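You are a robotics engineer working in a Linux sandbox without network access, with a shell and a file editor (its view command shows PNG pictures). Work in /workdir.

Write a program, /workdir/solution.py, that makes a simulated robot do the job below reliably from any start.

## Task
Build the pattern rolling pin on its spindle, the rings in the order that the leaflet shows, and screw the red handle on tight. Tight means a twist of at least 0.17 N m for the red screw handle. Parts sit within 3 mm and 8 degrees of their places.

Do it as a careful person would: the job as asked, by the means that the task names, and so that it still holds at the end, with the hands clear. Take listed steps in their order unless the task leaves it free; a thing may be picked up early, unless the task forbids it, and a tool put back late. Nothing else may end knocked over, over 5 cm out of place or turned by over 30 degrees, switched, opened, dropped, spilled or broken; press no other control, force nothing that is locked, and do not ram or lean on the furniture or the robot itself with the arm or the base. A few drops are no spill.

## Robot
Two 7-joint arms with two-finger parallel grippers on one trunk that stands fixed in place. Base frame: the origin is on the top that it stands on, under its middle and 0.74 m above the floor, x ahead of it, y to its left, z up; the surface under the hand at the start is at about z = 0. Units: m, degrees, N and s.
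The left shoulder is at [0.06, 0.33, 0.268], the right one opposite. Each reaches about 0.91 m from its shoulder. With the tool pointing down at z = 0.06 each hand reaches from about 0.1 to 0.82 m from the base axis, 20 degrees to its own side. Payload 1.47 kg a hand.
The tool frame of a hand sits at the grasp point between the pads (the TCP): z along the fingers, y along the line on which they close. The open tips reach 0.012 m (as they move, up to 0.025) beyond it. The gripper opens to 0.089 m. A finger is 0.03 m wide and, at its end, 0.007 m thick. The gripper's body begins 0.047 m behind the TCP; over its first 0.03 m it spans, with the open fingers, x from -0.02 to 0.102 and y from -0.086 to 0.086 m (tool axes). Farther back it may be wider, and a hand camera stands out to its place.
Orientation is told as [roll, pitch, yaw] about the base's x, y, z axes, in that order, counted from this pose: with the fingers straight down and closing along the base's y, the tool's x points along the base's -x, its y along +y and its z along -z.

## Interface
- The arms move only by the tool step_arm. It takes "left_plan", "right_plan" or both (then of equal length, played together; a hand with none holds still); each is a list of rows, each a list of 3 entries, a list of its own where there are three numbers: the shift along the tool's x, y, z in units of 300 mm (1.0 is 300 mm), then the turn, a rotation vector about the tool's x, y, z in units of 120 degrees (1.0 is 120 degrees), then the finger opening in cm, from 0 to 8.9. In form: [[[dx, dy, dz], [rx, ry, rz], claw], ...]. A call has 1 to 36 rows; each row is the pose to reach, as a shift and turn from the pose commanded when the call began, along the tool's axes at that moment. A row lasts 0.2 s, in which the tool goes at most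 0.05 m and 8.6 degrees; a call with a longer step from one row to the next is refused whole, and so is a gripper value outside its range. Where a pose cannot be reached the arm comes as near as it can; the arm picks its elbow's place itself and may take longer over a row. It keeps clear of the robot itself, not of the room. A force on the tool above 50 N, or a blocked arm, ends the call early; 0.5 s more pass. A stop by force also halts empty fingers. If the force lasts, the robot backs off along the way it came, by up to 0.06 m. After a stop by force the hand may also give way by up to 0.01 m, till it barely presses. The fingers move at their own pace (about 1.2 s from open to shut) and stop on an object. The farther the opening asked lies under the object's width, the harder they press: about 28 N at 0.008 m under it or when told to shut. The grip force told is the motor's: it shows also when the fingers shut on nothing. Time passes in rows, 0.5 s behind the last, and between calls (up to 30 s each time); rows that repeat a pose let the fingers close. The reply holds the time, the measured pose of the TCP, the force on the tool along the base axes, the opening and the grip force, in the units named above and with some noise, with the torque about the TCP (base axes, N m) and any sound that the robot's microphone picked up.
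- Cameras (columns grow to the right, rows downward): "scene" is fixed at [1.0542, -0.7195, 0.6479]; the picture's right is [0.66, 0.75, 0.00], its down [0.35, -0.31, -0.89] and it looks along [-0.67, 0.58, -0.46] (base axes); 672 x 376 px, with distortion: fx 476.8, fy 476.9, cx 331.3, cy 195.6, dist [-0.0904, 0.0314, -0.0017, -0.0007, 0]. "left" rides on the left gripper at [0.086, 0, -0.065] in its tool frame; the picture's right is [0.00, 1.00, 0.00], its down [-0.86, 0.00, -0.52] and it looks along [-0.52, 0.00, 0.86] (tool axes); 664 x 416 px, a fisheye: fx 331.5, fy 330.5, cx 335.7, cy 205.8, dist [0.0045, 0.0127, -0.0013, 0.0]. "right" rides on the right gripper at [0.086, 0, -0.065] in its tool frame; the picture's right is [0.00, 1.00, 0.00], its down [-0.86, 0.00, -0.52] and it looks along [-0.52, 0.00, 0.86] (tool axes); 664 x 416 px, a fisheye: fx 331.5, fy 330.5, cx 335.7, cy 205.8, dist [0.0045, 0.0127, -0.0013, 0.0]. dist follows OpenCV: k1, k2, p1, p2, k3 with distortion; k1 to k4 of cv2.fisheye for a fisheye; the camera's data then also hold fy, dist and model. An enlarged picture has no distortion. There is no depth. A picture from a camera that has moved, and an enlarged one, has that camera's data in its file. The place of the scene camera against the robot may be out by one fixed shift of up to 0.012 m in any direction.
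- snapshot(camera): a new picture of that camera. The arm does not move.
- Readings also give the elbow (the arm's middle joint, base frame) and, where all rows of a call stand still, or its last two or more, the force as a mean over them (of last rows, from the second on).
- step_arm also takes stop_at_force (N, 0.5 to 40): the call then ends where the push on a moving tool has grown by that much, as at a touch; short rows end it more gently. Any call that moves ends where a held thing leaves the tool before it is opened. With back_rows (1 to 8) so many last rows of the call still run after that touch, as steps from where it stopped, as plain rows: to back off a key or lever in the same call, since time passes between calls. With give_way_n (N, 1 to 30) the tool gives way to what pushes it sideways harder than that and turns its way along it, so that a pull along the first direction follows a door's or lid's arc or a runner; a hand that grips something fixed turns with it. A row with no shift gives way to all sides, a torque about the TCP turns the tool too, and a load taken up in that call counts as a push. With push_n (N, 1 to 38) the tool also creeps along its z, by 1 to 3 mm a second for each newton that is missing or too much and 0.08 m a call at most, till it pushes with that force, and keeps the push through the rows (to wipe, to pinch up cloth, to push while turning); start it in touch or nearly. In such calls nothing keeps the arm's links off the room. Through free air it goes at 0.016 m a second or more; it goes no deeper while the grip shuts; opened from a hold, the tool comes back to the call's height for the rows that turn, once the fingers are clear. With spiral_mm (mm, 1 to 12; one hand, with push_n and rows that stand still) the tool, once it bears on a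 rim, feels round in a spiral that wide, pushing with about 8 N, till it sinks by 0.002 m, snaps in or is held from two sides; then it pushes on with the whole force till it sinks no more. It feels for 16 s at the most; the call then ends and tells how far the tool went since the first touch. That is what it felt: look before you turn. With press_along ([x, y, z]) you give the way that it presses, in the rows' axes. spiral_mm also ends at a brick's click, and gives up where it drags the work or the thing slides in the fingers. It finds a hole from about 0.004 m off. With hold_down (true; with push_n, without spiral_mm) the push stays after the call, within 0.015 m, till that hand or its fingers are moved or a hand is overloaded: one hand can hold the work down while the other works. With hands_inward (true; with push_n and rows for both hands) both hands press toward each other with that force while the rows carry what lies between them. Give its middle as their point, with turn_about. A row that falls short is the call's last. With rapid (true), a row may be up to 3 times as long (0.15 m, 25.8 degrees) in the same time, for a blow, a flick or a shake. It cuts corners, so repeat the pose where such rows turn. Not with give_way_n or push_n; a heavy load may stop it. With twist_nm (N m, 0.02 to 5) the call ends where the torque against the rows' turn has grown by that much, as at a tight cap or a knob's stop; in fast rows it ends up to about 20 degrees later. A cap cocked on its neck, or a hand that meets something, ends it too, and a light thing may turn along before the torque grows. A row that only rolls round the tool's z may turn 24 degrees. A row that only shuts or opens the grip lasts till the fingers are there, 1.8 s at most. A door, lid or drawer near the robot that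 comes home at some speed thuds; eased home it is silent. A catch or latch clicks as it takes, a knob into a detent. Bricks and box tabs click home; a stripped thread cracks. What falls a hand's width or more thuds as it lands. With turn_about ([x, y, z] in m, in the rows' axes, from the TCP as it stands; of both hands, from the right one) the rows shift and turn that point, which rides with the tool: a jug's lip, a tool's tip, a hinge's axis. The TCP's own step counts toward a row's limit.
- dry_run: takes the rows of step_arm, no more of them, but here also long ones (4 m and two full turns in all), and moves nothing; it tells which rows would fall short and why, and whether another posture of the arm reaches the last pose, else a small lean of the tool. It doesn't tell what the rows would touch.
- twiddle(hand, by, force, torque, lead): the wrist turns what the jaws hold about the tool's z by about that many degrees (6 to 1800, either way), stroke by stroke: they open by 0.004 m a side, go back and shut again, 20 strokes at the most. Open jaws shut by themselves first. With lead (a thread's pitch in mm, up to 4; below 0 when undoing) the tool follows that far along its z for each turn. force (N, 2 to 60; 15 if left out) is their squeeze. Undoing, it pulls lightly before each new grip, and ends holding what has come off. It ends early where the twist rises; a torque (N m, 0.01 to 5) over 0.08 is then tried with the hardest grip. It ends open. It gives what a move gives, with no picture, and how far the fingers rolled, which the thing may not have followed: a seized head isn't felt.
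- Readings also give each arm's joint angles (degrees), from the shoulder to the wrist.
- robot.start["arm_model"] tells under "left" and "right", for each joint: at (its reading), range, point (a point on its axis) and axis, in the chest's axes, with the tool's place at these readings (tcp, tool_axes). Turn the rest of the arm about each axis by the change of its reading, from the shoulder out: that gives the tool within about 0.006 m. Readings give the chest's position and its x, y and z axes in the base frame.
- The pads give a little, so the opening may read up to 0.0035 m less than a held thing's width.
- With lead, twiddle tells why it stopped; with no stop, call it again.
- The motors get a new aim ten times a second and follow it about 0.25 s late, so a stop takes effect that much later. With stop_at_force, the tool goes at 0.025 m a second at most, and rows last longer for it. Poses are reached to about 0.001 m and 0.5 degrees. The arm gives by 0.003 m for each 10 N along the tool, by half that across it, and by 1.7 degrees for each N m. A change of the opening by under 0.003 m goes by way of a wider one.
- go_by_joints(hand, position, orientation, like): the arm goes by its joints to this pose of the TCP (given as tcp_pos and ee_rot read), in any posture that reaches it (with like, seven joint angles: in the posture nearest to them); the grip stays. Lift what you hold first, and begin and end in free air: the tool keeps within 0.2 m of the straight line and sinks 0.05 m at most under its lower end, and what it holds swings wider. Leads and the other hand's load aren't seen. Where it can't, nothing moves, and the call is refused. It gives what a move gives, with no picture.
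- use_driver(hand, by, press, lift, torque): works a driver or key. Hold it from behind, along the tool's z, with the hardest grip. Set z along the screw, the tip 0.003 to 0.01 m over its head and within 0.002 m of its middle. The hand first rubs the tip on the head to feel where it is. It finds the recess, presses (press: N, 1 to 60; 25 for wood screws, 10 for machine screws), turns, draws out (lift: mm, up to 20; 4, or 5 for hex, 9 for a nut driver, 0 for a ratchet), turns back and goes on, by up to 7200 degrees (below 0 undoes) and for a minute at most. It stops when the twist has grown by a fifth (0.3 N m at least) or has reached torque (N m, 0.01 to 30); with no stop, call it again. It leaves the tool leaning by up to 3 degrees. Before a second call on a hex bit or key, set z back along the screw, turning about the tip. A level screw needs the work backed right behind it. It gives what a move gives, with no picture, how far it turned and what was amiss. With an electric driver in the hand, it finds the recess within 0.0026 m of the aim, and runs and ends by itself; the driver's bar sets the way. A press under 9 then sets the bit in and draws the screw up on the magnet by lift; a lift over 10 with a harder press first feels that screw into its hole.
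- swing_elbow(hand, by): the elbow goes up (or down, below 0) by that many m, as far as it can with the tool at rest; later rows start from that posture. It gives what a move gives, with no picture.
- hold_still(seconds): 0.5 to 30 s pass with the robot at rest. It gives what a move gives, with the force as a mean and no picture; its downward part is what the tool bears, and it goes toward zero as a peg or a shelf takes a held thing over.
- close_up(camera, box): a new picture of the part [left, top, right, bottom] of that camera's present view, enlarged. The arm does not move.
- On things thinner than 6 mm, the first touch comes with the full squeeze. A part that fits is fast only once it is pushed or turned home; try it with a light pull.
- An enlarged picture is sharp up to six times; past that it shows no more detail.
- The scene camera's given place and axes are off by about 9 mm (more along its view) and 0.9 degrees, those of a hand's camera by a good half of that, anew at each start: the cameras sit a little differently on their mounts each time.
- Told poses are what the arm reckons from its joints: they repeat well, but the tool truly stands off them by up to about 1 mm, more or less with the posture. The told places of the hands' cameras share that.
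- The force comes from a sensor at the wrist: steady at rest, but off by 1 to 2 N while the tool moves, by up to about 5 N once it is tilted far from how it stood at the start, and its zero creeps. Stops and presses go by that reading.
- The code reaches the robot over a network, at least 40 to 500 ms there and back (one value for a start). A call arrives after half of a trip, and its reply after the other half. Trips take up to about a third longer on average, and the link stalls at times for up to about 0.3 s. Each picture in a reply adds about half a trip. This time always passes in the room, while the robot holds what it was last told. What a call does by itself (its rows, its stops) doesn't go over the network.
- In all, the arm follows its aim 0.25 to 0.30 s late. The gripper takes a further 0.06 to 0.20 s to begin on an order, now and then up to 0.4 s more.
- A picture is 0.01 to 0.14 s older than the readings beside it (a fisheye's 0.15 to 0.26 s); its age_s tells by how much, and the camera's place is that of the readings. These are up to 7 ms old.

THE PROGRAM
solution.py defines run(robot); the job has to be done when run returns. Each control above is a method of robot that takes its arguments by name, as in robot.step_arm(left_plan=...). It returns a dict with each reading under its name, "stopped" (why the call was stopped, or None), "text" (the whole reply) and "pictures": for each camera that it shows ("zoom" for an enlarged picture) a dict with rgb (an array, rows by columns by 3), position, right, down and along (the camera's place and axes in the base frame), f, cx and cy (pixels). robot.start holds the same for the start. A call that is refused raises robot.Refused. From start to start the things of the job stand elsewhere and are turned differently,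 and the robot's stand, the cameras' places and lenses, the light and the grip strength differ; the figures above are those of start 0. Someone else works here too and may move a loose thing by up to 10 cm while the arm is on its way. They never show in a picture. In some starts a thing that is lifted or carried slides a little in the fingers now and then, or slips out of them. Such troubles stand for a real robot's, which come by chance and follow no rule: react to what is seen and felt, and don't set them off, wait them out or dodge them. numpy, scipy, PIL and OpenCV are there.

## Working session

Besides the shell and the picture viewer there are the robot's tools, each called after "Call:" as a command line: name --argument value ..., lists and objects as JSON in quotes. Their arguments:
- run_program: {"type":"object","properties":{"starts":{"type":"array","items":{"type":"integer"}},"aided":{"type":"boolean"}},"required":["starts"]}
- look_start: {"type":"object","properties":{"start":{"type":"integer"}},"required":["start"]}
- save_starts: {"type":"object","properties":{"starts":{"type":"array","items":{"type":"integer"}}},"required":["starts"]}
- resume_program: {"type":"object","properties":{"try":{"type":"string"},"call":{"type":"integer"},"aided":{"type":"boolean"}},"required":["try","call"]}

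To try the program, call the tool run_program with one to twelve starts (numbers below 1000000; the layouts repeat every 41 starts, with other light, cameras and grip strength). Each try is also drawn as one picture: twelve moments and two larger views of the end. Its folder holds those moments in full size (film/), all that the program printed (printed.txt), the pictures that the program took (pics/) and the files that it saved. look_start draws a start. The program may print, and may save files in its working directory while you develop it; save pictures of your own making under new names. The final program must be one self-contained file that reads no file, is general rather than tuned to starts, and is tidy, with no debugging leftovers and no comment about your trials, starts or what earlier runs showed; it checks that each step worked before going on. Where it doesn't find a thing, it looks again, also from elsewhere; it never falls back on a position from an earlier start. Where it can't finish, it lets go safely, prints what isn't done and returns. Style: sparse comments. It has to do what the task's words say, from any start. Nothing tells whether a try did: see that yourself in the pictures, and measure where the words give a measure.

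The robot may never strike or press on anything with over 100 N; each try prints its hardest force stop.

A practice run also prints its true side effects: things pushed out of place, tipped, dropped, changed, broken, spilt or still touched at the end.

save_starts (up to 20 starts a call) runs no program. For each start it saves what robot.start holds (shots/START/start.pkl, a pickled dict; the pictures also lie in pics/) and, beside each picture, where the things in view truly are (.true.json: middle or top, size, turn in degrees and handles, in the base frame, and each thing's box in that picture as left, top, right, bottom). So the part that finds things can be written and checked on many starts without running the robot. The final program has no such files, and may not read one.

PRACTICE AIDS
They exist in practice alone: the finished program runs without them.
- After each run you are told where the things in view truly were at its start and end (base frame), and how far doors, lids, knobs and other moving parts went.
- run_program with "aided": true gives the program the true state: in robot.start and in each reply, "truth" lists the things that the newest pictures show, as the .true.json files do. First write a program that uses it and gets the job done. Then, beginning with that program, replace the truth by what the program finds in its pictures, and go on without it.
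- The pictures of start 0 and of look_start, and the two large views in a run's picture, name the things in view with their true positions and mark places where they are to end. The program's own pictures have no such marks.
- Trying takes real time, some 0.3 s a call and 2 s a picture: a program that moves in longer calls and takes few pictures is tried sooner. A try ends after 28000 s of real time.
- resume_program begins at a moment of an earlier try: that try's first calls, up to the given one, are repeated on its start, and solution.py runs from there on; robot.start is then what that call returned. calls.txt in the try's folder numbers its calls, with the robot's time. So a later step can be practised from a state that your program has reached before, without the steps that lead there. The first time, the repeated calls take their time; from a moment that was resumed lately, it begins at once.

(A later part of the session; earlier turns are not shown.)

```bash
cd /workdir && ls && cat mk.sh && wc -l src/*.py && cat src/c_arm.py
```

```text
dev
lay.py
lay2.py
mk.sh
pics
runs
shots
solution.py
src
start0
#!/bin/sh
cd /workdir
if [ "$1" = final ]; then cat src/[a-z]_*.py > solution.py; else cat src/[a-z]_*.py dev/wrap.py > solution.py; fi
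python3 -c "import ast;ast.parse(open('solution.py').read())" && wc -l solution.py
  117 src/a_head.py
  199 src/b_body.py
  208 src/c_arm.py
  161 src/e_view.py
  116 src/f_scene.py
  232 src/g_parts.py
  115 src/h_hand.py
  220 src/i_job.py
  397 src/j_build.py
 1765 total


# ---------------------------------------------------------------- moving an arm

class Arm:
    def __init__(self, robot, name, room):
        self.robot, self.name, self.room = robot, name, room
        self.kin = Kinematics(robot.start["arm_model"][name], robot.start["chest position"])
        self.other = self.hold = None
        self.opening, self.parked, self.shunned = WIDE, False, []
        self.read(robot.start)
        self.aim_p, self.aim_R = self.p, self.R

    def read(self, reply):
        def value(key):
            return np.array(reply[f"{self.name}_{key}"], float)

        self.p, self.q, self.width = value("tcp_pos"), np.radians(value("joint angles")), float(value("grip_width"))
        self.R = Rotation.from_euler("xyz", value("ee_rot"), degrees=True).as_matrix() @ TOOL_DOWN
        self.torque = value("torque")

    @property
    def yaw(self):
        return np.arctan2(-self.R[0, 1], self.R[1, 1])

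    def call(self, control, **arguments):
        try:
            reply = getattr(self.robot, control)(**arguments)
        except self.robot.Refused as refusal:
            raise Refusal(f"the {self.name} arm refuses: {refusal}") from None
        self.read(reply)
        self.aim_p, self.aim_R, self.parked = self.p, self.R, False
        if self.hold and "left the tool" in (reply["stopped"] or ""):
            self.hold = None
            raise Trouble("it slipped out of the fingers")
        return reply

    def body(self, width=None):
        balls = hand_balls(self.width if width is None else width)
        return np.r_[balls, self.hold.balls()] if self.hold else balls

    def clearance(self, Q, width=None, skip=()):
        """The least free room of each posture; below zero it is too tight."""
        P, radii, link = self.kin.balls(np.atleast_2d(Q), self.body(width))
        moving = link > 0
        gap = self.room.gap(P[:, moving], (radii + 0.008 * (link < 6))[moving], skip).min(1)
        floor = np.where(radii > 0.0125, 0.005, -0.03) if self.room.spindle else TIP_Z * (link > 2)
        gap = np.minimum(gap, (P[..., 2] - radii - floor)[:, moving].min(1))

        def between(A, ra, B, rb):
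            return (distances(A, B) - ra[:, None] - rb).min((1, 2))

        for near, far, margin in ((link == 0, link > 3, 0.022), (link == 0, link == 5, 0.036), (link == 1, link > 3, 0.012),
                                  ((link == 2) | (link == 3), link == 6, 0.0)):
            gap = np.minimum(gap, between(P[:, far], radii[far], P[:, near], radii[near]) - margin)
        theirs, their_radii, their_link = self.other.kin.balls(self.other.q, self.other.body())
        there = their_link == 0 if self.other in skip else their_link >= 0
        return np.minimum(gap, 2 * (between(P[:, moving], radii[moving], theirs[there], their_radii[there]) - 0.033))

    def failed_near(self, Q):
        return sum((norm(Q - q) < 0.3 for q in self.shunned), np.zeros(Q.shape[:-1]))

    def awkwardness(self, Q):
        """Prefers a high elbow, joints away from their ends, a wrist bent the usual way and little travel."""
        elbow = self.kin.frames(Q)[0][3]
        return (8 * (0.57 - elbow[..., 2]) + 3 * np.maximum(0.4 - self.kin.slack(Q), 0)
                + 3 * np.clip(0.35 - Q[..., 5], 0, 0.6) + 0.15 * norm(Q - self.q)
                + 0.15 * np.abs(Q[..., 2]) + 0.25 * np.abs(Q[..., 4]) + 3 * self.failed_near(Q))

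    def posture(self, poses, width=None, skip=(), touch=()):
        """The best (cost, posture) at the first pose from which the others are reached in straight lines, or None."""
        Q = self.kin.solve(*poses[0])
        if not len(Q):
            return None
        cost = self.awkwardness(Q)
        order = cost.argsort()[:60]
        gap = self.clearance(Q[order], width, skip)
        Q, cost, gap = Q[order][gap > 0], cost[order][gap > 0], gap[gap > 0]
        found = []
        for i in (cost + 30 * np.maximum(0.03 - gap, 0)).argsort()[:6]:
            track = [Q[i]]
            for pose in poses[1:]:
                track.append(None if track[-1] is None else self.kin.follow(track[-1], *pose))
            if track[-1] is not None:
                least = min(gap[i], self.clearance(np.array(track), width, (*skip, *touch)).min())
                if least > 0:
                    found.append((self.awkwardness(np.array(track)).max() + 30 * max(0.03 - least, 0), Q[i]))
        return min(found, key=first, default=None)

    def choose(self, options, enough=8, **limits):
        """The best (cost, posture, label) among options (penalty, poses, label), or None."""
        found = []
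        for penalty, poses, label in sorted(options, key=first):
            posture = self.posture(poses, **limits)
            if posture:
                found.append((penalty + posture[0], posture[1], label))
            if len(found) >= enough:
                break
        return min(found, key=first, default=None)

    def route(self, goal):
        """Postures that lead to the goal along straight lines in joint space."""
        def lifted(q):
            p, R = self.kin.pose(q)
            found = [q]
            while found[-1] is not None and p[2] < 0.36:
                p = p + 0.05 * UP
                found.append(self.kin.follow(found[-1], p, R))
            return [q for q in found if q is not None]

        def free(a, b):
            key = a.tobytes(), b.tobytes(), margin
            if key not in known:
                Q = np.linspace(a, b, int(norm(b - a) / 0.03) + 2)
                from_ends = norm(Q[:, None] - ends)
                wanted = np.minimum((room_at_ends + 0.04 * from_ends).min(1), margin)
                tcp = self.kin.pose(Q)[0]
                lowest = np.min([p[2] + 0.5 * norm((tcp - p)[:, :2]) for p in self.kin.pose(ends)[0]], 0)
                known[key] = ((tcp[:, 2] > np.minimum(lowest, 0.16) - 0.02).all()
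                              and not self.failed_near(Q[from_ends.min(1) > 0.35]).any()
                              and all((self.clearance(Q[::n]) > wanted[::n]).all() for n in (6, 1)))
            return known[key]

        def guesses(count):
            ups, downs = lifted(self.q), lifted(goal)
            ways = [[self.q, a, b, goal] for a in ups for b in downs]
            for _ in range(count):
                a, b = ups[rng.integers(len(ups))], downs[rng.integers(len(downs))]
                ways.append([self.q, a, scattered(a, b, 0.35), b, goal])
                ways.append([self.q, a, *(np.r_[q[0], rng.normal([0, q[2], 0.4, q[4], 0.3], 0.2), q[6]] for q in (a, b)), b, goal])
            return sorted(ways, key=lambda way: norm(np.diff(way, axis=0)).sum() + 0.1 * len({id(q) for q in way}))

        def scattered(a, b, scatter):
            q = a + (b - a) * rng.uniform(0, 1, 7) + rng.normal(0, scatter, 7) * [1, 1, 1, 1, 0.5, 0.7, 1]
            return np.clip(q, *(self.kin.limits + [0.15, -0.15]).T)

        def grown(count):
            """Two trees of short steps grow from the ends until they see each other."""
            trees = [[[self.q]], [[goal]]]
            for i in range(count):
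                tree, aim = trees[i % 2], scattered(*ends, 0.2 + i / count)
                branch = min(tree, key=lambda b: norm(b[-1] - aim))
                q = branch[-1] + unit(aim - branch[-1]) * min(norm(aim - branch[-1]), rng.uniform(0.1, 0.7))
                if free(branch[-1], q):
                    tree.append(branch + [q])
                    out, back = [tree[-1], min(trees[1 - i % 2], key=lambda b: norm(b[-1] - q))][::1 - 2 * (i % 2)]
                    yield out + back[::-1]

        ends, known, rng = np.array([self.q, goal]), {}, np.random.default_rng(len(self.shunned))
        room_at_ends = np.minimum(self.clearance(ends), 0.01) - 0.003
        for margin, make, count in ((0.02, guesses, 0), (0.02, guesses, 60), (0.008, guesses, 60), (0.008, grown, 1200)):
            for way in make(count):
                if all(a is b or free(a, b) for a, b in zip(way, way[1:])):
                    corners = [self.q]
                    while corners[-1] is not goal:
                        corners.append(next(q for q in way[::-1] if free(corners[-1], q)))
                    return corners[1:]
        self.shunned.append(goal)
        raise Trouble(f"there is no free way for the {self.name} arm")

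    def travel(self, goal):
        """Goes to a posture in short legs; where a leg is refused, it seeks another way."""
        for _ in range(3):
            corners = [self.q, *self.route(goal)]
            try:
                for a, b in zip(corners, corners[1:]):
                    count = int(np.abs((b - a) * [1, 1, 1, 1, 1, 0.7, 0.25]).max() / 0.7) + 1
                    for q in np.linspace(a, b, count + 1)[1:]:
                        self.go(q)
                return self.move(*self.kin.pose(goal))
            except Refusal:
                self.shunned.append(q)
        raise Trouble(f"the {self.name} arm cannot get there")

    def go(self, q, halvings=2):
        p, R = self.kin.pose(q)
        angles = Rotation.from_matrix(R @ TOOL_DOWN).as_euler("xyz", degrees=True)
        try:
            reply = self.call("go_by_joints", hand=self.name, position=p.tolist(), orientation=angles.tolist(),
                              like=np.degrees(q).tolist())
        except Refusal:
            if not halvings:
                raise
            self.go((self.q + q) / 2, halvings - 1)
            return self.go(q, halvings - 1)
        if reply["stopped"]:
            self.shunned.append(q)
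            raise Trouble(reply["stopped"])
        self.aim_p, self.aim_R = p, R

    def move(self, p=None, R=None, opening=None, pace=0.03, rest=0, **stops):
        """A straight move of the tool; tells whether it got there without one of the stops asked for."""
        p0, R0 = self.aim_p, self.aim_R
        p, R = p0 if p is None else p, R0 if R is None else R
        self.opening = self.opening if opening is None else float(np.clip(opening, 0, WIDE))
        shift, spin = (p - p0) @ R0, Rotation.from_matrix(R0.T @ R).as_rotvec(degrees=True)
        count = int(min(max(norm(shift) / pace, norm(spin) / (pace * 260)) + 1, 36 - rest))
        shares = np.minimum(np.arange(1, count + rest + 1) / count, 1)
        rows = [[(shift * s / 0.3).tolist(), (spin * s / 120).tolist(), round(self.opening * 100, 3)] for s in shares]
        stopped = self.call("step_arm", **{f"{self.name}_plan": rows}, **stops)["stopped"]
        if stopped and "row's line" in stopped and norm(spin) < 0.1:
            self.aim_p, self.aim_R = p0 + unit(p - p0) * (unit(p - p0) @ (self.p - p0)), R0
        elif not stopped and norm(self.p - p) < 0.004:
            self.aim_p, self.aim_R = p, R
        elif not (stopped and stops):
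            self.shunned.append(self.q)
            raise Trouble(stopped or f"the {self.name} arm falls short")
        return not stopped
```

```bash
cd /workdir && cat src/a_head.py src/b_body.py
```

```text
"""Builds the pattern rolling pin: reads the leaflet, threads the parts on the spindle, screws the handle on."""
from collections import Counter
from contextlib import suppress
from functools import cached_property

import cv2
import numpy as np
from scipy import ndimage, optimize
from scipy.spatial.transform import Rotation

UP = np.array([0.0, 0.0, 1.0])
TOOL_DOWN = np.diag([-1.0, 1.0, -1.0])

RINGS = ("green", "yellow", "red", "blue", "brown")
KIT = Counter(RINGS + ("spacer",) * 4 + ("disc", "handle"))
SIZES = {"spacer": (0.018, 0.010), "disc": (0.024, 0.010), "handle": (0.012, 0.055)}  # radius, height
SIZES.update({ring: (0.0275, 0.018) for ring in RINGS})
HOLE, CORE_RADIUS = 0.0128, 0.0214
PLATE, BLOCK = (0.06, 0.045, 0.0115), (0.0327, 0.0327, 0.053)  # half length, half width, top
FOOT_Z, SHOULDER_Z, TIP_Z = 0.0765, 0.2165, 0.233
THREAD_PITCH, TIGHT = 0.00125, 0.3
SHEET_WIDTH, SHEET_LENGTH, SHEET_LEAN, SHEET_DEPTH = 0.42, 0.297, np.radians(62.6), 0.193
TABLE_COLOUR = np.array([112, 149, 140], np.float32)

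PALM, PAD_HALF_WIDTH, WIDE, HOVER = 0.047, 0.016, 0.089, 0.06
TOPPLING = np.radians(55)  # a ring that is let go at this slant falls flat


class Trouble(Exception):
    """A step did not work; it may be tried again."""


class Refusal(Trouble):
    """The robot would not carry out a call."""


class Stuck(Exception):
    """The job cannot be finished."""


# ---------------------------------------------------------------- geometry

def first(items):
    return items[0]


def turn(axis, angle):
    angle = np.asarray(angle, float)
    i, j = {"x": (1, 2), "y": (2, 0), "z": (0, 1)}[axis]
    R = np.zeros(angle.shape + (3, 3))
    R[..., 3 - i - j, 3 - i - j] = 1
    R[..., i, i] = R[..., j, j] = np.cos(angle)
    R[..., j, i], R[..., i, j] = np.sin(angle), -np.sin(angle)
    return R


def tool_axes(yaw, tilt=0.0):
    """The fingers point down; a tilt above zero raises the camera's side."""
    return turn("z", yaw) @ TOOL_DOWN @ turn("y", tilt)


def norm(v):
    return np.linalg.norm(v, axis=-1)


def distances(A, B):
    square = (A * A).sum(-1)[..., None] + (B * B).sum(-1)[..., None, :] - 2 * A @ np.swapaxes(B, -1, -2)
    return np.sqrt(np.maximum(square, 0))


def unit(v):
    return v / (norm(v)[..., None] + 1e-12)


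def wrap(angle, period=2 * np.pi):
    return (angle + period / 2) % period - period / 2


def at(xy, z):
    return np.array([xy[0], xy[1], z], float)


def heading(angle):
    return np.stack([np.cos(angle), np.sin(angle), np.zeros_like(angle)], -1)


def steps(first, last, step):
    """Angles in degrees from first to last, as radians."""
    return np.radians(np.arange(first, last + step / 2, step))


def grid(*axes):
    return np.stack(np.meshgrid(*axes, indexing="ij"), -1)


def spread(reach, step):
    return np.arange(-round(reach / step), round(reach / step) + 1) * step


def outside(*gaps):
    """Signed distance from a solid, given the gaps along its perpendicular directions."""
    return np.sqrt(sum(np.maximum(g, 0) ** 2 for g in gaps)) + np.minimum(np.max(gaps, axis=0), 0)


def from_post(P, xy, radius, top):
    return outside(np.hypot(P[..., 0] - xy[0], P[..., 1] - xy[1]) - radius, P[..., 2] - top)


def from_box(P, middle, axes, half):
    return outside(*np.moveaxis(np.abs((P - middle) @ axes) - half, -1, 0))


def from_rod(P, a, b, radius):
    a, way = np.array(a), np.subtract(b, a)
    along = np.clip((P - a) @ way / (way @ way), 0, 1)
    return norm(P - a - along[..., None] * way) - radius


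# ---------------------------------------------------------------- the robot's body and the room

def beads(radius, *corners):
    points = [corners[0]]
    for a, b in zip(corners, corners[1:]):
        points += list(np.linspace(a, b, int(np.ceil(norm(np.subtract(b, a)) / 0.04)) + 1)[1:])
    return np.array([(*p, radius) for p in points])


LINK_BALLS = [
    np.r_[beads(0.062, (0, 0, -0.235)), beads(0.050, (0, 0, -0.19), (0, 0, 0), (0, 0.03, 0))],
    beads(0.048, (0, 0.075, 0), (0, 0.075, 0.11), (0, 0, 0.13), (0, 0, 0.19)),
    beads(0.048, (0, 0, 0.22), (0.0525, 0, 0.293), (0.0525, -0.03, 0.293)),
    beads(0.046, (0, -0.075, 0), (-0.0775, -0.075, 0.07), (-0.0775, 0, 0.08), (-0.0775, 0, 0.2)),
    beads(0.038, (0, 0, -0.14), (0, -0.055, -0.06), (0, -0.055, 0)),
    beads(0.042, (0, 0, 0), (-0.076, 0, 0), (-0.076, 0, 0.097)),
]


def finger_reach(width):
    """How far the fingertips stand beyond the TCP; the linkage pushes them out as it shuts."""
    return np.sqrt(0.0547 ** 2 - (width / 2 - 0.0095) ** 2) - 0.030


def hand_balls(width):
    tip, y = finger_reach(width), width / 2
    balls = [(0.092, 0, -0.077, 0.022), (0.06, 0, -0.105, 0.012), (0, 0, -0.074, 0.028)]
    for s in (-1, 1):
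        balls += [(x, s * (y + 0.004), tip - 0.004, 0.004) for x in (-0.012, 0, 0.012)]
        balls += [(x, s * (y + 0.007), tip - z, 0.009) for x in (-0.007, 0.007) for z in (0.016, 0.03)]
        balls += [(0, s * (y + 0.016), tip - 0.048, 0.018), (0, s * (y + 0.028), tip - 0.068, 0.016),
                  (0, s * 0.025, -0.074, 0.029), (0, s * 0.018, -0.11, 0.037), (0, s * 0.048, -0.155, 0.013),
                  (-0.051, s * 0.012, -0.083, 0.019), (-0.051, s * 0.012, -0.108, 0.019)]
    return np.array(balls)


class Kinematics:
    def __init__(self, model, chest):
        self.limits = np.radians(model["range"])
        points, axes = np.array(model["point"] + [model["tcp"]]), unit(np.array(model["axis"]))
        for i in range(6, -1, -1):
            back = Rotation.from_rotvec(-axes[i] * np.radians(model["at"][i])).as_matrix()
            points[i + 1:] = (points[i + 1:] - points[i]) @ back.T + points[i]
            axes[i + 1:] = axes[i + 1:] @ back.T
        self.sign = np.sign(axes.sum(1))
        self.shoulder = points[0] + chest
        self.upper, self.fore, self.wrist, self.tool = np.diff(points[[0, 3, 4, 6, 7]], axis=0) * [1, 0, 1]

    def frames(self, q):
        q, R, axes = q * self.sign, np.eye(3), []
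        for i, axis in enumerate("zyzyzyz"):
            R = R @ turn(axis, q[..., i])
            axes.append(R)
        elbow = self.shoulder + axes[2] @ self.upper
        wrist = elbow + axes[3] @ self.fore
        tcp = wrist + axes[5] @ self.wrist + axes[6] @ self.tool
        axes[6] = axes[6] * [-1, -1, 1]
        return [self.shoulder] * 3 + [elbow, wrist, wrist, tcp], axes

    def pose(self, q):
        origins, axes = self.frames(q)
        return origins[6], axes[6]

    def balls(self, q, hand):
        """Middles, radii and link numbers of the balls that cover the arm."""
        groups = [g * [1, self.sign[0], 1, 1] for g in LINK_BALLS] + [hand]
        middles = [o[..., None, :] + g[:, :3] @ np.swapaxes(R, -1, -2) for g, o, R in zip(groups, *self.frames(q))]
        links = np.repeat(np.arange(7), [len(g) for g in groups])
        return np.concatenate(middles, -2), np.concatenate(groups)[:, 3], links

    def solve(self, p, R, q7=steps(-165, 165, 3)):
        """All postures that reach a pose, for the given angles of the last joint."""
        R7, q7 = R * [-1, -1, 1], np.asarray(q7) * self.sign[6]
        R6 = R7 @ turn("z", -q7)
        span = p - R7 @ self.tool - R6 @ self.wrist - self.shoulder
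        a, b = norm(self.upper), norm(self.fore)
        found = []
        with np.errstate(invalid="ignore"):
            q4 = np.arccos((norm(span) ** 2 - a * a - b * b) / (2 * a * b))
            q4 += np.arctan2(*self.upper[::2]) - np.arctan2(*self.fore[::2])
            span4, span6 = self.upper @ turn("y", q4) + self.fore, np.einsum("nji,nj->ni", R6, span)
            roll = np.arcsin(-span6[:, 1] / span4[:, 0])
            for q5 in (roll, np.pi - roll):
                q6 = np.arctan2(span4[:, 0] * np.cos(q5), span4[:, 2]) - np.arctan2(span6[:, 0], span6[:, 2])
                R3 = R6 @ turn("y", -q6) @ turn("z", -q5) @ turn("y", -q4)
                for s in (1, -1):
                    q1, q3 = np.arctan2(s * R3[:, 1, 2], s * R3[:, 0, 2]), np.arctan2(s * R3[:, 2, 1], -s * R3[:, 2, 0])
                    found.append(np.c_[q1, s * np.arccos(np.clip(R3[:, 2, 2], -1, 1)), q3, q4, q5, q6, q7])
        q = wrap(np.concatenate(found) * self.sign)
        return q[self.slack(q) > np.radians(6)]

    def slack(self, q):
        return np.minimum(q - self.limits[:, 0], self.limits[:, 1] - q).min(-1)

    def follow(self, q, p, R):
        """The posture for a nearby pose that changes q least, or None."""
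        found = self.solve(p, R, q[6] + np.r_[steps(-60, 60, 1), steps(-1, 1, 0.05)])
        if not len(found):
            return None
        best = found[norm(found - q).argmin()]
        return best if np.abs(best - q).max() < 1.0 else None


class Part:
    """A loose part; its z axis points away from the face that goes down on the spindle."""

    def __init__(self, kind, xy, yaw=0.0, pitch=0.0, floor=0.0):
        self.kind, self.xy, self.yaw, self.pitch, self.floor = kind, np.array(xy[:2], float), yaw, pitch, floor
        self.radius, self.height = SIZES[kind]

    @property
    def lying(self):
        return abs(np.sin(self.pitch)) > 0.5

    @property
    def on_edge(self):
        return self.lying and self.kind != "handle"

    @property
    def middle(self):
        return at(self.xy, self.floor + (self.radius if self.lying else self.height / 2))

    @property
    def axes(self):
        return turn("z", self.yaw) @ turn("y", self.pitch)

    def held_by_ends(self, yaw):
        return self.lying and abs(np.sin(yaw - self.yaw)) > 0.7

    def span(self, yaw):
        """Its width between the pads of a hand that has that yaw."""
        return self.height if self.held_by_ends(yaw) else 2 * self.radius

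    def distance(self, P):
        if self.kind == "handle" or self.on_edge:
            return from_box(P, self.middle, self.axes, (self.radius, self.radius, self.height / 2))
        return from_post(P, self.xy, self.radius, self.floor + self.height)


class Spindle:
    def __init__(self, xy, yaw):
        self.xy, self.yaw, self.level = np.array(xy[:2], float), yaw, FOOT_Z

    def distance(self, P):
        foot, axes = at(self.xy, 0), turn("z", self.yaw)
        handle = self.level > TIP_Z
        return np.min([from_post(P, self.xy, 0.017 if handle else 0.009, max(TIP_Z, self.level)),
                       from_post(P, self.xy, 0.028, min(self.level, SHOULDER_Z)),
                       from_box(P, foot, axes, BLOCK), from_box(P, foot, axes, PLATE)], axis=0)


class Room:
    def __init__(self):
        self.spindle = self.leaflet = self.wall = None
        self.parts, self.shoulders = [], []

    def from_leaflet(self, P):
        x, y, z = np.moveaxis((P - at(self.leaflet, 0)) @ turn("z", self.leaflet[2]), -1, 0)
        face, top = z * np.cos(SHEET_LEAN) - y * np.sin(SHEET_LEAN), SHEET_LENGTH * np.sin(SHEET_LEAN)
        return outside(np.abs(x) - SHEET_WIDTH / 2, np.max([face, z - top, y - SHEET_DEPTH], axis=0))

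    @staticmethod
    def from_mast(P):
        return np.min([from_post(P, (0, 0), 0.057, 0.07), from_box(P, (-0.015, 0, 0.085), np.eye(3), (0.088, 0.027, 0.012)),
                       from_rod(P, (0, 0, 0.1), (-0.1, 0, 0.9), 0.033),
                       from_box(P, (-0.08, 0, 1.0), np.eye(3), (0.14, 0.12, 0.16))], axis=0)

    def gap(self, P, radii=0.0, skip=()):
        """Free room round balls at P, beyond a margin that suits each obstacle."""
        gaps = [self.from_mast(P)]
        if self.spindle and self.spindle not in skip:
            gaps.append(self.spindle.distance(P) - 0.003)
        if self.leaflet is not None:
            gaps += [self.from_leaflet(P) - 0.012, self.wall[1] - P @ self.wall[0] - 0.012]
        gap = np.min(gaps, axis=0)
        low = P[..., 2] < 0.15
        for part in self.parts:
            if part not in skip:
                gap[low] = np.minimum(gap[low], part.distance(P[low]) - 0.002)
        return gap - radii

    def from_fixtures(self, P):
        gaps = [self.from_mast(P)]
        for x, y, _ in self.shoulders:  # an arm's flange, its column and its plugs
            gaps += [from_post(P, (x, y), 0.063, 0.015), from_post(P, (x, y), 0.05, 0.3), from_post(P, (x - 0.06, y), 0.036, 0.06)]
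        if self.spindle:
            gaps.append(self.spindle.distance(P) - 0.004)
        if self.leaflet is not None:
            gaps.append(self.from_leaflet(P))
        return np.min(gaps, axis=0)

    def hides(self, eye, P, depth=0.005):
        """Whether the lines of sight to points near the table go that deep into a fixed thing."""
        ray = P[..., None, :] + (eye - P)[..., None, :] * np.geomspace(0.01, 0.9, 40)[:, None]
        return (self.from_fixtures(ray) < -depth).any(-1)

    def floor(self, xy):
        return PLATE[2] if self.spindle and self.spindle.distance(at(xy, 0)) < 0 else 0.0
```

```bash
cd /workdir && cat src/h_hand.py src/i_job.py
```

```text
# ---------------------------------------------------------------- a hand with its camera

class Hold:
    """How a part sits in a hand: its middle and axes in the tool's frame."""

    def __init__(self, kind, part_pose, tool_pose):
        (middle, axes), (p, R) = part_pose, tool_pose
        self.kind, self.middle, self.axes = kind, (middle - p) @ R, R.T @ axes

    def part_pose(self, p, R):
        return p + R @ self.middle, R @ self.axes

    def tool_pose(self, middle, axes):
        R = axes @ self.axes.T
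        return middle - R @ self.middle, R

    def balls(self):
        radius, height = SIZES[self.kind]
        points = spread(0.02, 0.01)[:, None] * UP if self.kind == "handle" else circle(radius - 0.01, 8)[0]
        return np.c_[self.middle + points @ self.axes.T, np.full(len(points), 0.012)]


def grip_pose(part, yaw, tilt, shift):
    """The tool's pose with the pads round a part and their lowest corner just clear of the table."""
    R, tip = tool_axes(yaw, tilt), finger_reach(part.span(yaw))
    xy = at(part.xy, 0) + shift * heading(yaw)
    if part.on_edge:
        past_middle = -0.2 * part.radius if part.held_by_ends(yaw) else 0.006
        return at(xy, part.middle[2]) - R @ [0, 0, tip - past_middle], R
    if part.kind == "handle" and not part.lying:
        return at(xy, part.floor + 0.038) - R @ [0, 0, tip - 0.016], R
    low_side = -1 if tilt >= 0 else 1
    inset = min(PAD_HALF_WIDTH, 0.22 * min(part.height, 2 * part.radius) / max(np.tan(abs(tilt)), 1e-6))
    return at(xy - low_side * inset * heading(yaw), part.floor + 0.0015) - R @ [low_side * PAD_HALF_WIDTH, 0, tip], R


def descent(p, R):
    return [(p + height * UP, R) for height in (HOVER, HOVER / 2, 0)]


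class Hand(Arm):
    def __init__(self, robot, name, room, survey):
        super().__init__(robot, name, room)
        self.survey, self.camera, self.lens = survey, ("left", "right").index(name), robot.start["pictures"][name]
        self.failed_grips, view = [], View(self.lens)
        self.mount_p, self.mount_R = (view.eye - self.p) @ self.R, self.R.T @ view.axes

    def view(self, picture):
        return View(picture, self.survey.fixes[self.camera])

    def view_from(self, p, R):
        right, down, along = (R @ self.mount_R).T
        return self.view({**self.lens, "position": p + R @ self.mount_p, "right": right, "down": down, "along": along})

    def snapshot(self):
        return self.view(self.robot.snapshot(camera=self.name)["pictures"][self.name])

    def close_up(self, points):
        return self.view(enlarge(self.robot, self.name, self.view_from(self.p, self.R), points))

    def covers(self, R, tcps, points):
        """For each place of the tool, which points its camera shows clear of the fingers."""
        view = self.view_from(np.zeros(3), R)
        share = view.project(points - tcps[:, None]) / view.size
        return ((share > 0.04) & (share < [0.96, 0.6])).all(-1)

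    def room_for(self, part, grip, width):
        p, R = grip_pose(part, *grip)
        balls = hand_balls(width)
        P = p + balls[:, :3] @ R.T + np.linspace(0, HOVER, 5)[:, None, None] * UP
        return self.room.gap(P, balls[:, 3], (part,)).min()

    def blind_to(self, part, p, R):
        return self.room.hides(p + R @ self.mount_p, part.middle + circle(0.012, 4)[0] + 0.005 * UP).any()

    def plan_grip(self, part, grips, play=0.009):
        """The best (cost, posture above the part, (grip, opening)) among grips (yaw, tilt, shift), or None."""
        width, options = part.span(grips[0][0]) + 2 * play, []
        failed = Counter(round(tilt, 1) for xy, tilt in self.failed_grips if norm(xy - part.xy) < 0.012)
        for grip in grips:
            gap = self.room_for(part, grip, width)
            if gap > 0 and failed[round(grip[1], 1)] < 2:
                poses = descent(*grip_pose(part, *grip))
                penalty = abs(grip[1]) + 60 * abs(grip[2]) + 60 * max(0.012 - gap, 0) + 3 * self.blind_to(part, *poses[0])
                options.append((penalty, poses, (grip, width)))
        hold, self.hold = self.hold, None
        plan = self.choose(options, 36, width=width, skip=(part, self.other))
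        self.hold = hold
        return plan

    def park(self, busy, places):
        """Tucks the arm away from the points where the other one is busy, and from the places where it works."""
        work = np.array([at(xy, z) for xy in places for z in (0.1, 0.3, 0.5)])
        work = np.r_[work, (work + self.other.kin.shoulder) / 2 + 0.2 * UP]

        def away(Q, points, first_link):
            P, _, link = self.kin.balls(np.atleast_2d(Q), self.body())
            return distances(P[:, link >= first_link][:, ::2], points).min((1, 2))

        if self.parked and away(self.q, busy, 1) > 0.15:
            return
        Q = grid(steps(-160, 160, 20), steps(-25, 15, 20), steps(-90, 90, 45), steps(70, 130, 30), [0], steps(60, 120, 30), self.q[6:])
        Q = np.r_[Q.reshape(-1, 7), [self.q] * self.parked or np.zeros((0, 7))]
        tcp = self.kin.pose(Q)[0] - self.kin.shoulder
        Q = Q[(tcp[:, 2] > 0.12) & (norm(tcp[:, :2]) < 0.36)]
        cost = 0.2 * norm(Q - self.q) - 12 * np.minimum(away(Q, work, 3), 0.3) - 40 * np.minimum(away(Q, busy, 1), 0.18)
        sweep = self.kin.pose(np.linspace(np.c_[np.full(len(Q), self.q[0]), Q[:, 1:]], Q, 12))[0]
        cost += 3 * (self.room.gap(sweep[2:], 0.07) < 0).any(0) + 3 * self.failed_near(Q)
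        Q, cost = Q[cost.argsort()[:600]], np.sort(cost)[:600]
        best = Q[(cost + 100 * np.maximum(0.025 - self.clearance(Q), 0)).argmin()]
        if norm(best - self.q) > 0.2:
            self.travel(best)
        self.parked = True


# ---------------------------------------------------------------- looking about

class Lookout:
    def __init__(self, robot):
        self.robot, self.room, self.survey = robot, Room(), Survey()
        self.hands = left, right = [Hand(robot, name, self.room, self.survey) for name in ("left", "right")]
        left.other, right.other = right, left
        self.room.shoulders = [hand.kin.shoulder for hand in self.hands]
        self.builder, self.needed = right, KIT.copy()
        self.sought = None  # a kind of part that may have rolled on to its edge
        self.doubted, self.vain_searches = [], 0
        self.table = np.zeros(GROUND.shape[:2], bool)
        self.focus = np.array([0.35, 0.0])

    def get_bearings(self):
        """Finds the leaflet and the wall before an arm goes anywhere."""
        room, hand = self.room, self.builder
        scene, *views = (View(self.robot.start["pictures"][name]) for name in ("scene", "left", "right"))
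        for roll in steps(-135, 135, 90):
            leaflet, score = find_leaflet([scene, *views])
            if score > 1.0:
                break
            hand.travel(np.r_[hand.q[:6], roll])
            views.append(hand.snapshot())
        self.table = find_table(views)
        if score <= 1.0 or not self.table.any():
            raise Stuck("the leaflet is not to be seen")
        room.leaflet, room.wall = leaflet, find_wall(self.table, leaflet)
        self.builder = min(self.hands, key=lambda h: h.kin.shoulder @ room.wall[0] + 0.2 * (h is not hand))
        guess = next((pose for pose in map(find_spindle, [*views, scene]) if pose is not None), None)
        self.focus = self.focus if guess is None else guess[:2]

    def send(self, hand, posture):
        """Sends a hand to a posture, once the other arm has made way for that and for the stretch below it."""
        busy = hand.kin.balls(posture, hand.body(WIDE))[0][::3]
        busy = np.r_[busy, busy - 0.08 * UP]
        places = [part.xy for part in self.room.parts] + list(self.focus + circle(0.2, 8)[0][:, :2])
        if hand.other.parked:
            busy = np.r_[busy, hand.kin.balls(hand.q, hand.body())[0][::3]]
        try:
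            hand.other.park(busy, places)
        except Trouble:
            hand.park(hand.other.kin.balls(hand.other.q, hand.other.body())[0][::3], [hand.other.p])
            hand.other.park(busy, places)
        hand.travel(posture)

    def go_to_best(self, hand, options, **limits):
        """Goes to the first pose of the best option; gives its label."""
        found = hand.choose(options, skip=(hand.other,), **limits)
        if not found:
            raise Trouble(f"the {hand.name} arm reaches none of the poses")
        self.send(hand, found[1])
        return found[2]

    def screened(self, view, point):
        """Whether an arm or a fixed thing stands between a camera and a point."""
        for hand in self.hands:
            middles, radii, link = hand.kin.balls(hand.q, hand.body())
            if (from_rod(middles, view.eye, point, radii)[(link > 0) & (link < 6)] < 0).any():
                return True
        return self.room.hides(view.eye, point)

    def in_doubt(self, part):
        """Whether no hand could get at a part there, or a closer look did not bear it out."""
        return any(part.kind == other.kind and norm(part.xy - other.xy) < 0.03 for other in self.doubted)

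    def stock(self):
        return [part for part in self.room.parts if not self.in_doubt(part)]

    def identify(self, hand, view, point, solid):
        """The part that a picture shows about a point; one that is known already is given as it is."""
        room, distance, measure = self.room, norm(point - view.eye), measure_solid if solid else measure_holed
        leeway = 0.003 + 0.012 * distance if self.survey.settled(hand.camera) else 0.028
        fellows = [p for p in room.parts if solid == (p.kind if p.kind == "handle" or p.on_edge else None)]
        known = min(fellows, key=lambda p: norm(p.xy - view.onto(point, p.middle[2])[:2]), default=None)
        missing = self.needed - Counter(p.kind for p in self.stock())
        if distance < 0.25:
            part = measure(view, point, room, solid)
        elif known and norm(known.xy - view.onto(point, known.middle[2])[:2]) < 0.028:
            part = measure(view, point, room, known.kind)
        elif (distance < 1.7 * view.eye[2] and (missing[solid] if solid else missing)
              and (solid in (None, "handle") or measure(view, point, room, solid))):
            view = hand.close_up(point + circle(0.06, 8)[0])
            part = measure(view, point, room, solid)
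        else:
            part = None
        if part is None or not self.needed[part.kind] or self.in_doubt(part) or self.screened(view, part.middle):
            return None
        top = part.middle + (not solid) * part.height / 2 * UP
        if known and (known.kind, known.pitch) == (part.kind, part.pitch) and norm(known.xy - part.xy) < leeway:
            known.yaw += wrap(part.yaw - known.yaw, np.pi if part.lying else np.pi / 2)
            part = known
        else:
            room.parts = [p for p in room.parts if norm(p.xy - part.xy) > 0.028 and (p.kind != part.kind or KIT[p.kind] > 1)]
            room.parts.append(part)
        self.survey.add(hand.camera, view, part, top, 3 if solid else 1)
        return part

    def observe(self, hand):
        """Brings the room up to date with what a hand's camera shows; gives the view and the parts in it."""
        room, view = self.room, hand.snapshot()
        if room.spindle is None:
            pose = find_spindle(view)
            room.spindle = None if pose is None else Spindle(pose, pose[2])
        for part in list(room.parts):
            face = part.middle + circle(0.004 if part.kind == "handle" or part.on_edge else 0.013, 12)[0]
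            if self.survey.settled(hand.camera) and is_table(view.sample(face)).all() and not room.hides(view.eye, face).any():
                room.parts.remove(part)
        seen = []
        for solid in dict.fromkeys([None, self.sought, "handle"]):
            if solid in (None, "handle") or self.needed[solid] > sum(p.kind == solid and not p.on_edge for p in self.stock()):
                others = [] if solid in (None, "handle") else [p for p in room.parts if p.kind != solid]
                for point in spot_parts(view, room, solid):
                    sight = view.onto(point, np.array([0.014, 0.03, 0.045]))
                    taken = any(part.distance(sight).min() < 0.005 for part in seen + others)
                    if not taken and not self.screened(view, sight[1 if solid else 0]):
                        seen += filter(None, [self.identify(hand, view, point, solid)])
        self.survey.adjust()
        self.table |= find_table([view])
        return view, seen

    def search(self, content, focus, reach):
        """Looks from ever new places round the focus until it is content."""
        interest = np.exp(-(norm(GROUND - at(focus, 0)) / reach) ** 2) + 0.01
        interest *= (self.room.from_fixtures(GROUND + 0.005 * UP) > 0) & (GROUND @ self.room.wall[0] < self.room.wall[1])
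        tcps = grid(np.arange(0.1, 0.75, 0.08), spread(0.5, 0.1), [0.36, 0.46]).reshape(-1, 3)
        fresh = np.ones(len(tcps))
        for hand in [self.builder] * 6 + [self.builder.other] * 3:
            if content():
                return True
            likely = interest * (0.1 + ndimage.binary_dilation(self.table, iterations=5))
            cells, worth = GROUND[::3, ::3], ndimage.uniform_filter(likely, 3)[::3, ::3]
            cells, worth = cells[worth > 0.02 * worth.max()], worth[worth > 0.02 * worth.max()]
            steep = norm(cells - tcps[:, None]) < 1.45 * tcps[:, 2:]
            leans = [tool_axes(yaw, 0.25) for yaw in steps(0, 330, 30)]
            gains = np.array([(hand.covers(R, tcps, cells) & steep) @ worth for R in leans]) * fresh
            try:
                self.go_to_best(hand, [(-8 * gains[i, j] / gains.max(), [(tcps[j], leans[i])], None)
                                       for i, j in zip(*np.nonzero(gains))], enough=20)
            except Trouble as trouble:
                print(f"Looking round: {trouble}.")
                continue
            view, _ = self.observe(hand)
            fresh[norm(tcps - hand.p) < 0.15] *= 0.5
            shown = hand.covers(hand.R, hand.p[None], GROUND.reshape(-1, 3)).reshape(interest.shape)
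            shown &= norm(GROUND - hand.p) < 1.45 * hand.p[2]
            interest[shown] *= np.where(is_table(view.sample(GROUND[shown])), 0.03, 0.4)
        return content()

    def find(self, kind):
        """The parts of that kind; once a search is in vain, it also seeks those on edge and gives doubted ones a new chance."""
        def found():
            return [part for part in self.stock() if part.kind == kind]

        while not self.search(found, self.focus, 0.15 + 0.05 * self.vain_searches):
            self.sought, self.doubted = kind, []
            self.vain_searches += 1
            if self.vain_searches == 4:
                raise Stuck(f"no {kind} part is to be seen where a hand can get at it")
        return found()

    def survey_spindle(self):
        """Looks at the spindle from several sides, which also shows how the camera sits."""
        room = self.room
        if not self.search(lambda: room.spindle, self.focus, 0.35):
            raise Stuck("the spindle is not to be seen")
        spindle, yaws = room.spindle, []
        self.focus = spindle.xy
        over = [(0, [(at(spindle.xy, z), tool_axes(yaw)) for z in (0.33, 0.26, 0.19)], None) for yaw in steps(0, 270, 90)]
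        if not self.builder.choose(over, skip=(spindle, self.builder.other)):
            self.builder = self.builder.other
        hand = self.builder
        for side in np.radians([0, 120, -120, 60, -60, 180]):
            options = [(abs(yaw - side), [(at(at(spindle.xy, 0) - 0.05 * heading(yaw), 0.31), tool_axes(yaw))], None)
                       for yaw in side + steps(-30, 30, 15)]
            try:
                self.go_to_best(hand, options)
            except Trouble as trouble:
                print(f"Looking at the spindle: {trouble}.")
                continue
            self.observe(hand)
            view = hand.close_up(at(spindle.xy, 0.02) + circle(0.1, 8)[0])
            pose = measure_spindle(view, np.r_[spindle.xy, spindle.yaw])
            if pose is not None:
                yaws.append(pose[2])
                self.survey.add(hand.camera, view, spindle, at(pose, PLATE[2] / 2))
                self.survey.adjust()
                spindle.yaw = np.mean(yaws)
            if len(yaws) == 3:
                break
        if len(yaws) < 2:
            raise Stuck("the spindle cannot be measured")
        room.wall = find_wall(self.table, room.leaflet)

    def read_order(self):
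        leaflet, hand = self.room.leaflet, self.builder
        sheet = placed(on_sheet(grid([-0.25, 0.25], [-0.03, 0.32]).reshape(-1, 2)), leaflet)
        panels = placed(on_sheet(step_places()), leaflet)
        facing = turn("z", leaflet[2]) @ [0, -np.sin(SHEET_LEAN), np.cos(SHEET_LEAN)]
        tcps = grid(np.arange(0.1, 0.85, 0.06), spread(0.48, 0.06), [0.32, 0.42]).reshape(-1, 3)
        squint = np.arccos(unit(tcps[:, None] - panels) @ facing).max(1)
        tried = []
        for _ in range(5):
            options = []
            for R in (tool_axes(leaflet[2] + yaw, tilt) for yaw in steps(30, 150, 20) for tilt in steps(-45, 0, 15)):
                for i in np.nonzero(hand.covers(R, tcps, panels).all(1) & (squint < 1.2))[0]:
                    penalty = 3 * squint[i] + 3 * norm(tcps[i] - panels).max() + 3 * sum(norm(tcps[i] - p) < 0.15 for p in tried)
                    options.append((penalty, [(tcps[i], R)], tcps[i]))
            try:
                tried.append(self.go_to_best(hand, options, enough=20))
                order = read_leaflet(hand.close_up(sheet), leaflet)
            except Trouble as trouble:
                print(f"Reading the leaflet: {trouble}.")
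                order = None
            order = order or read_leaflet(View(enlarge(self.robot, "scene", View(self.robot.start["pictures"]["scene"]), sheet)), leaflet)
            if order:
                return order
        raise Stuck("the leaflet cannot be read")
```

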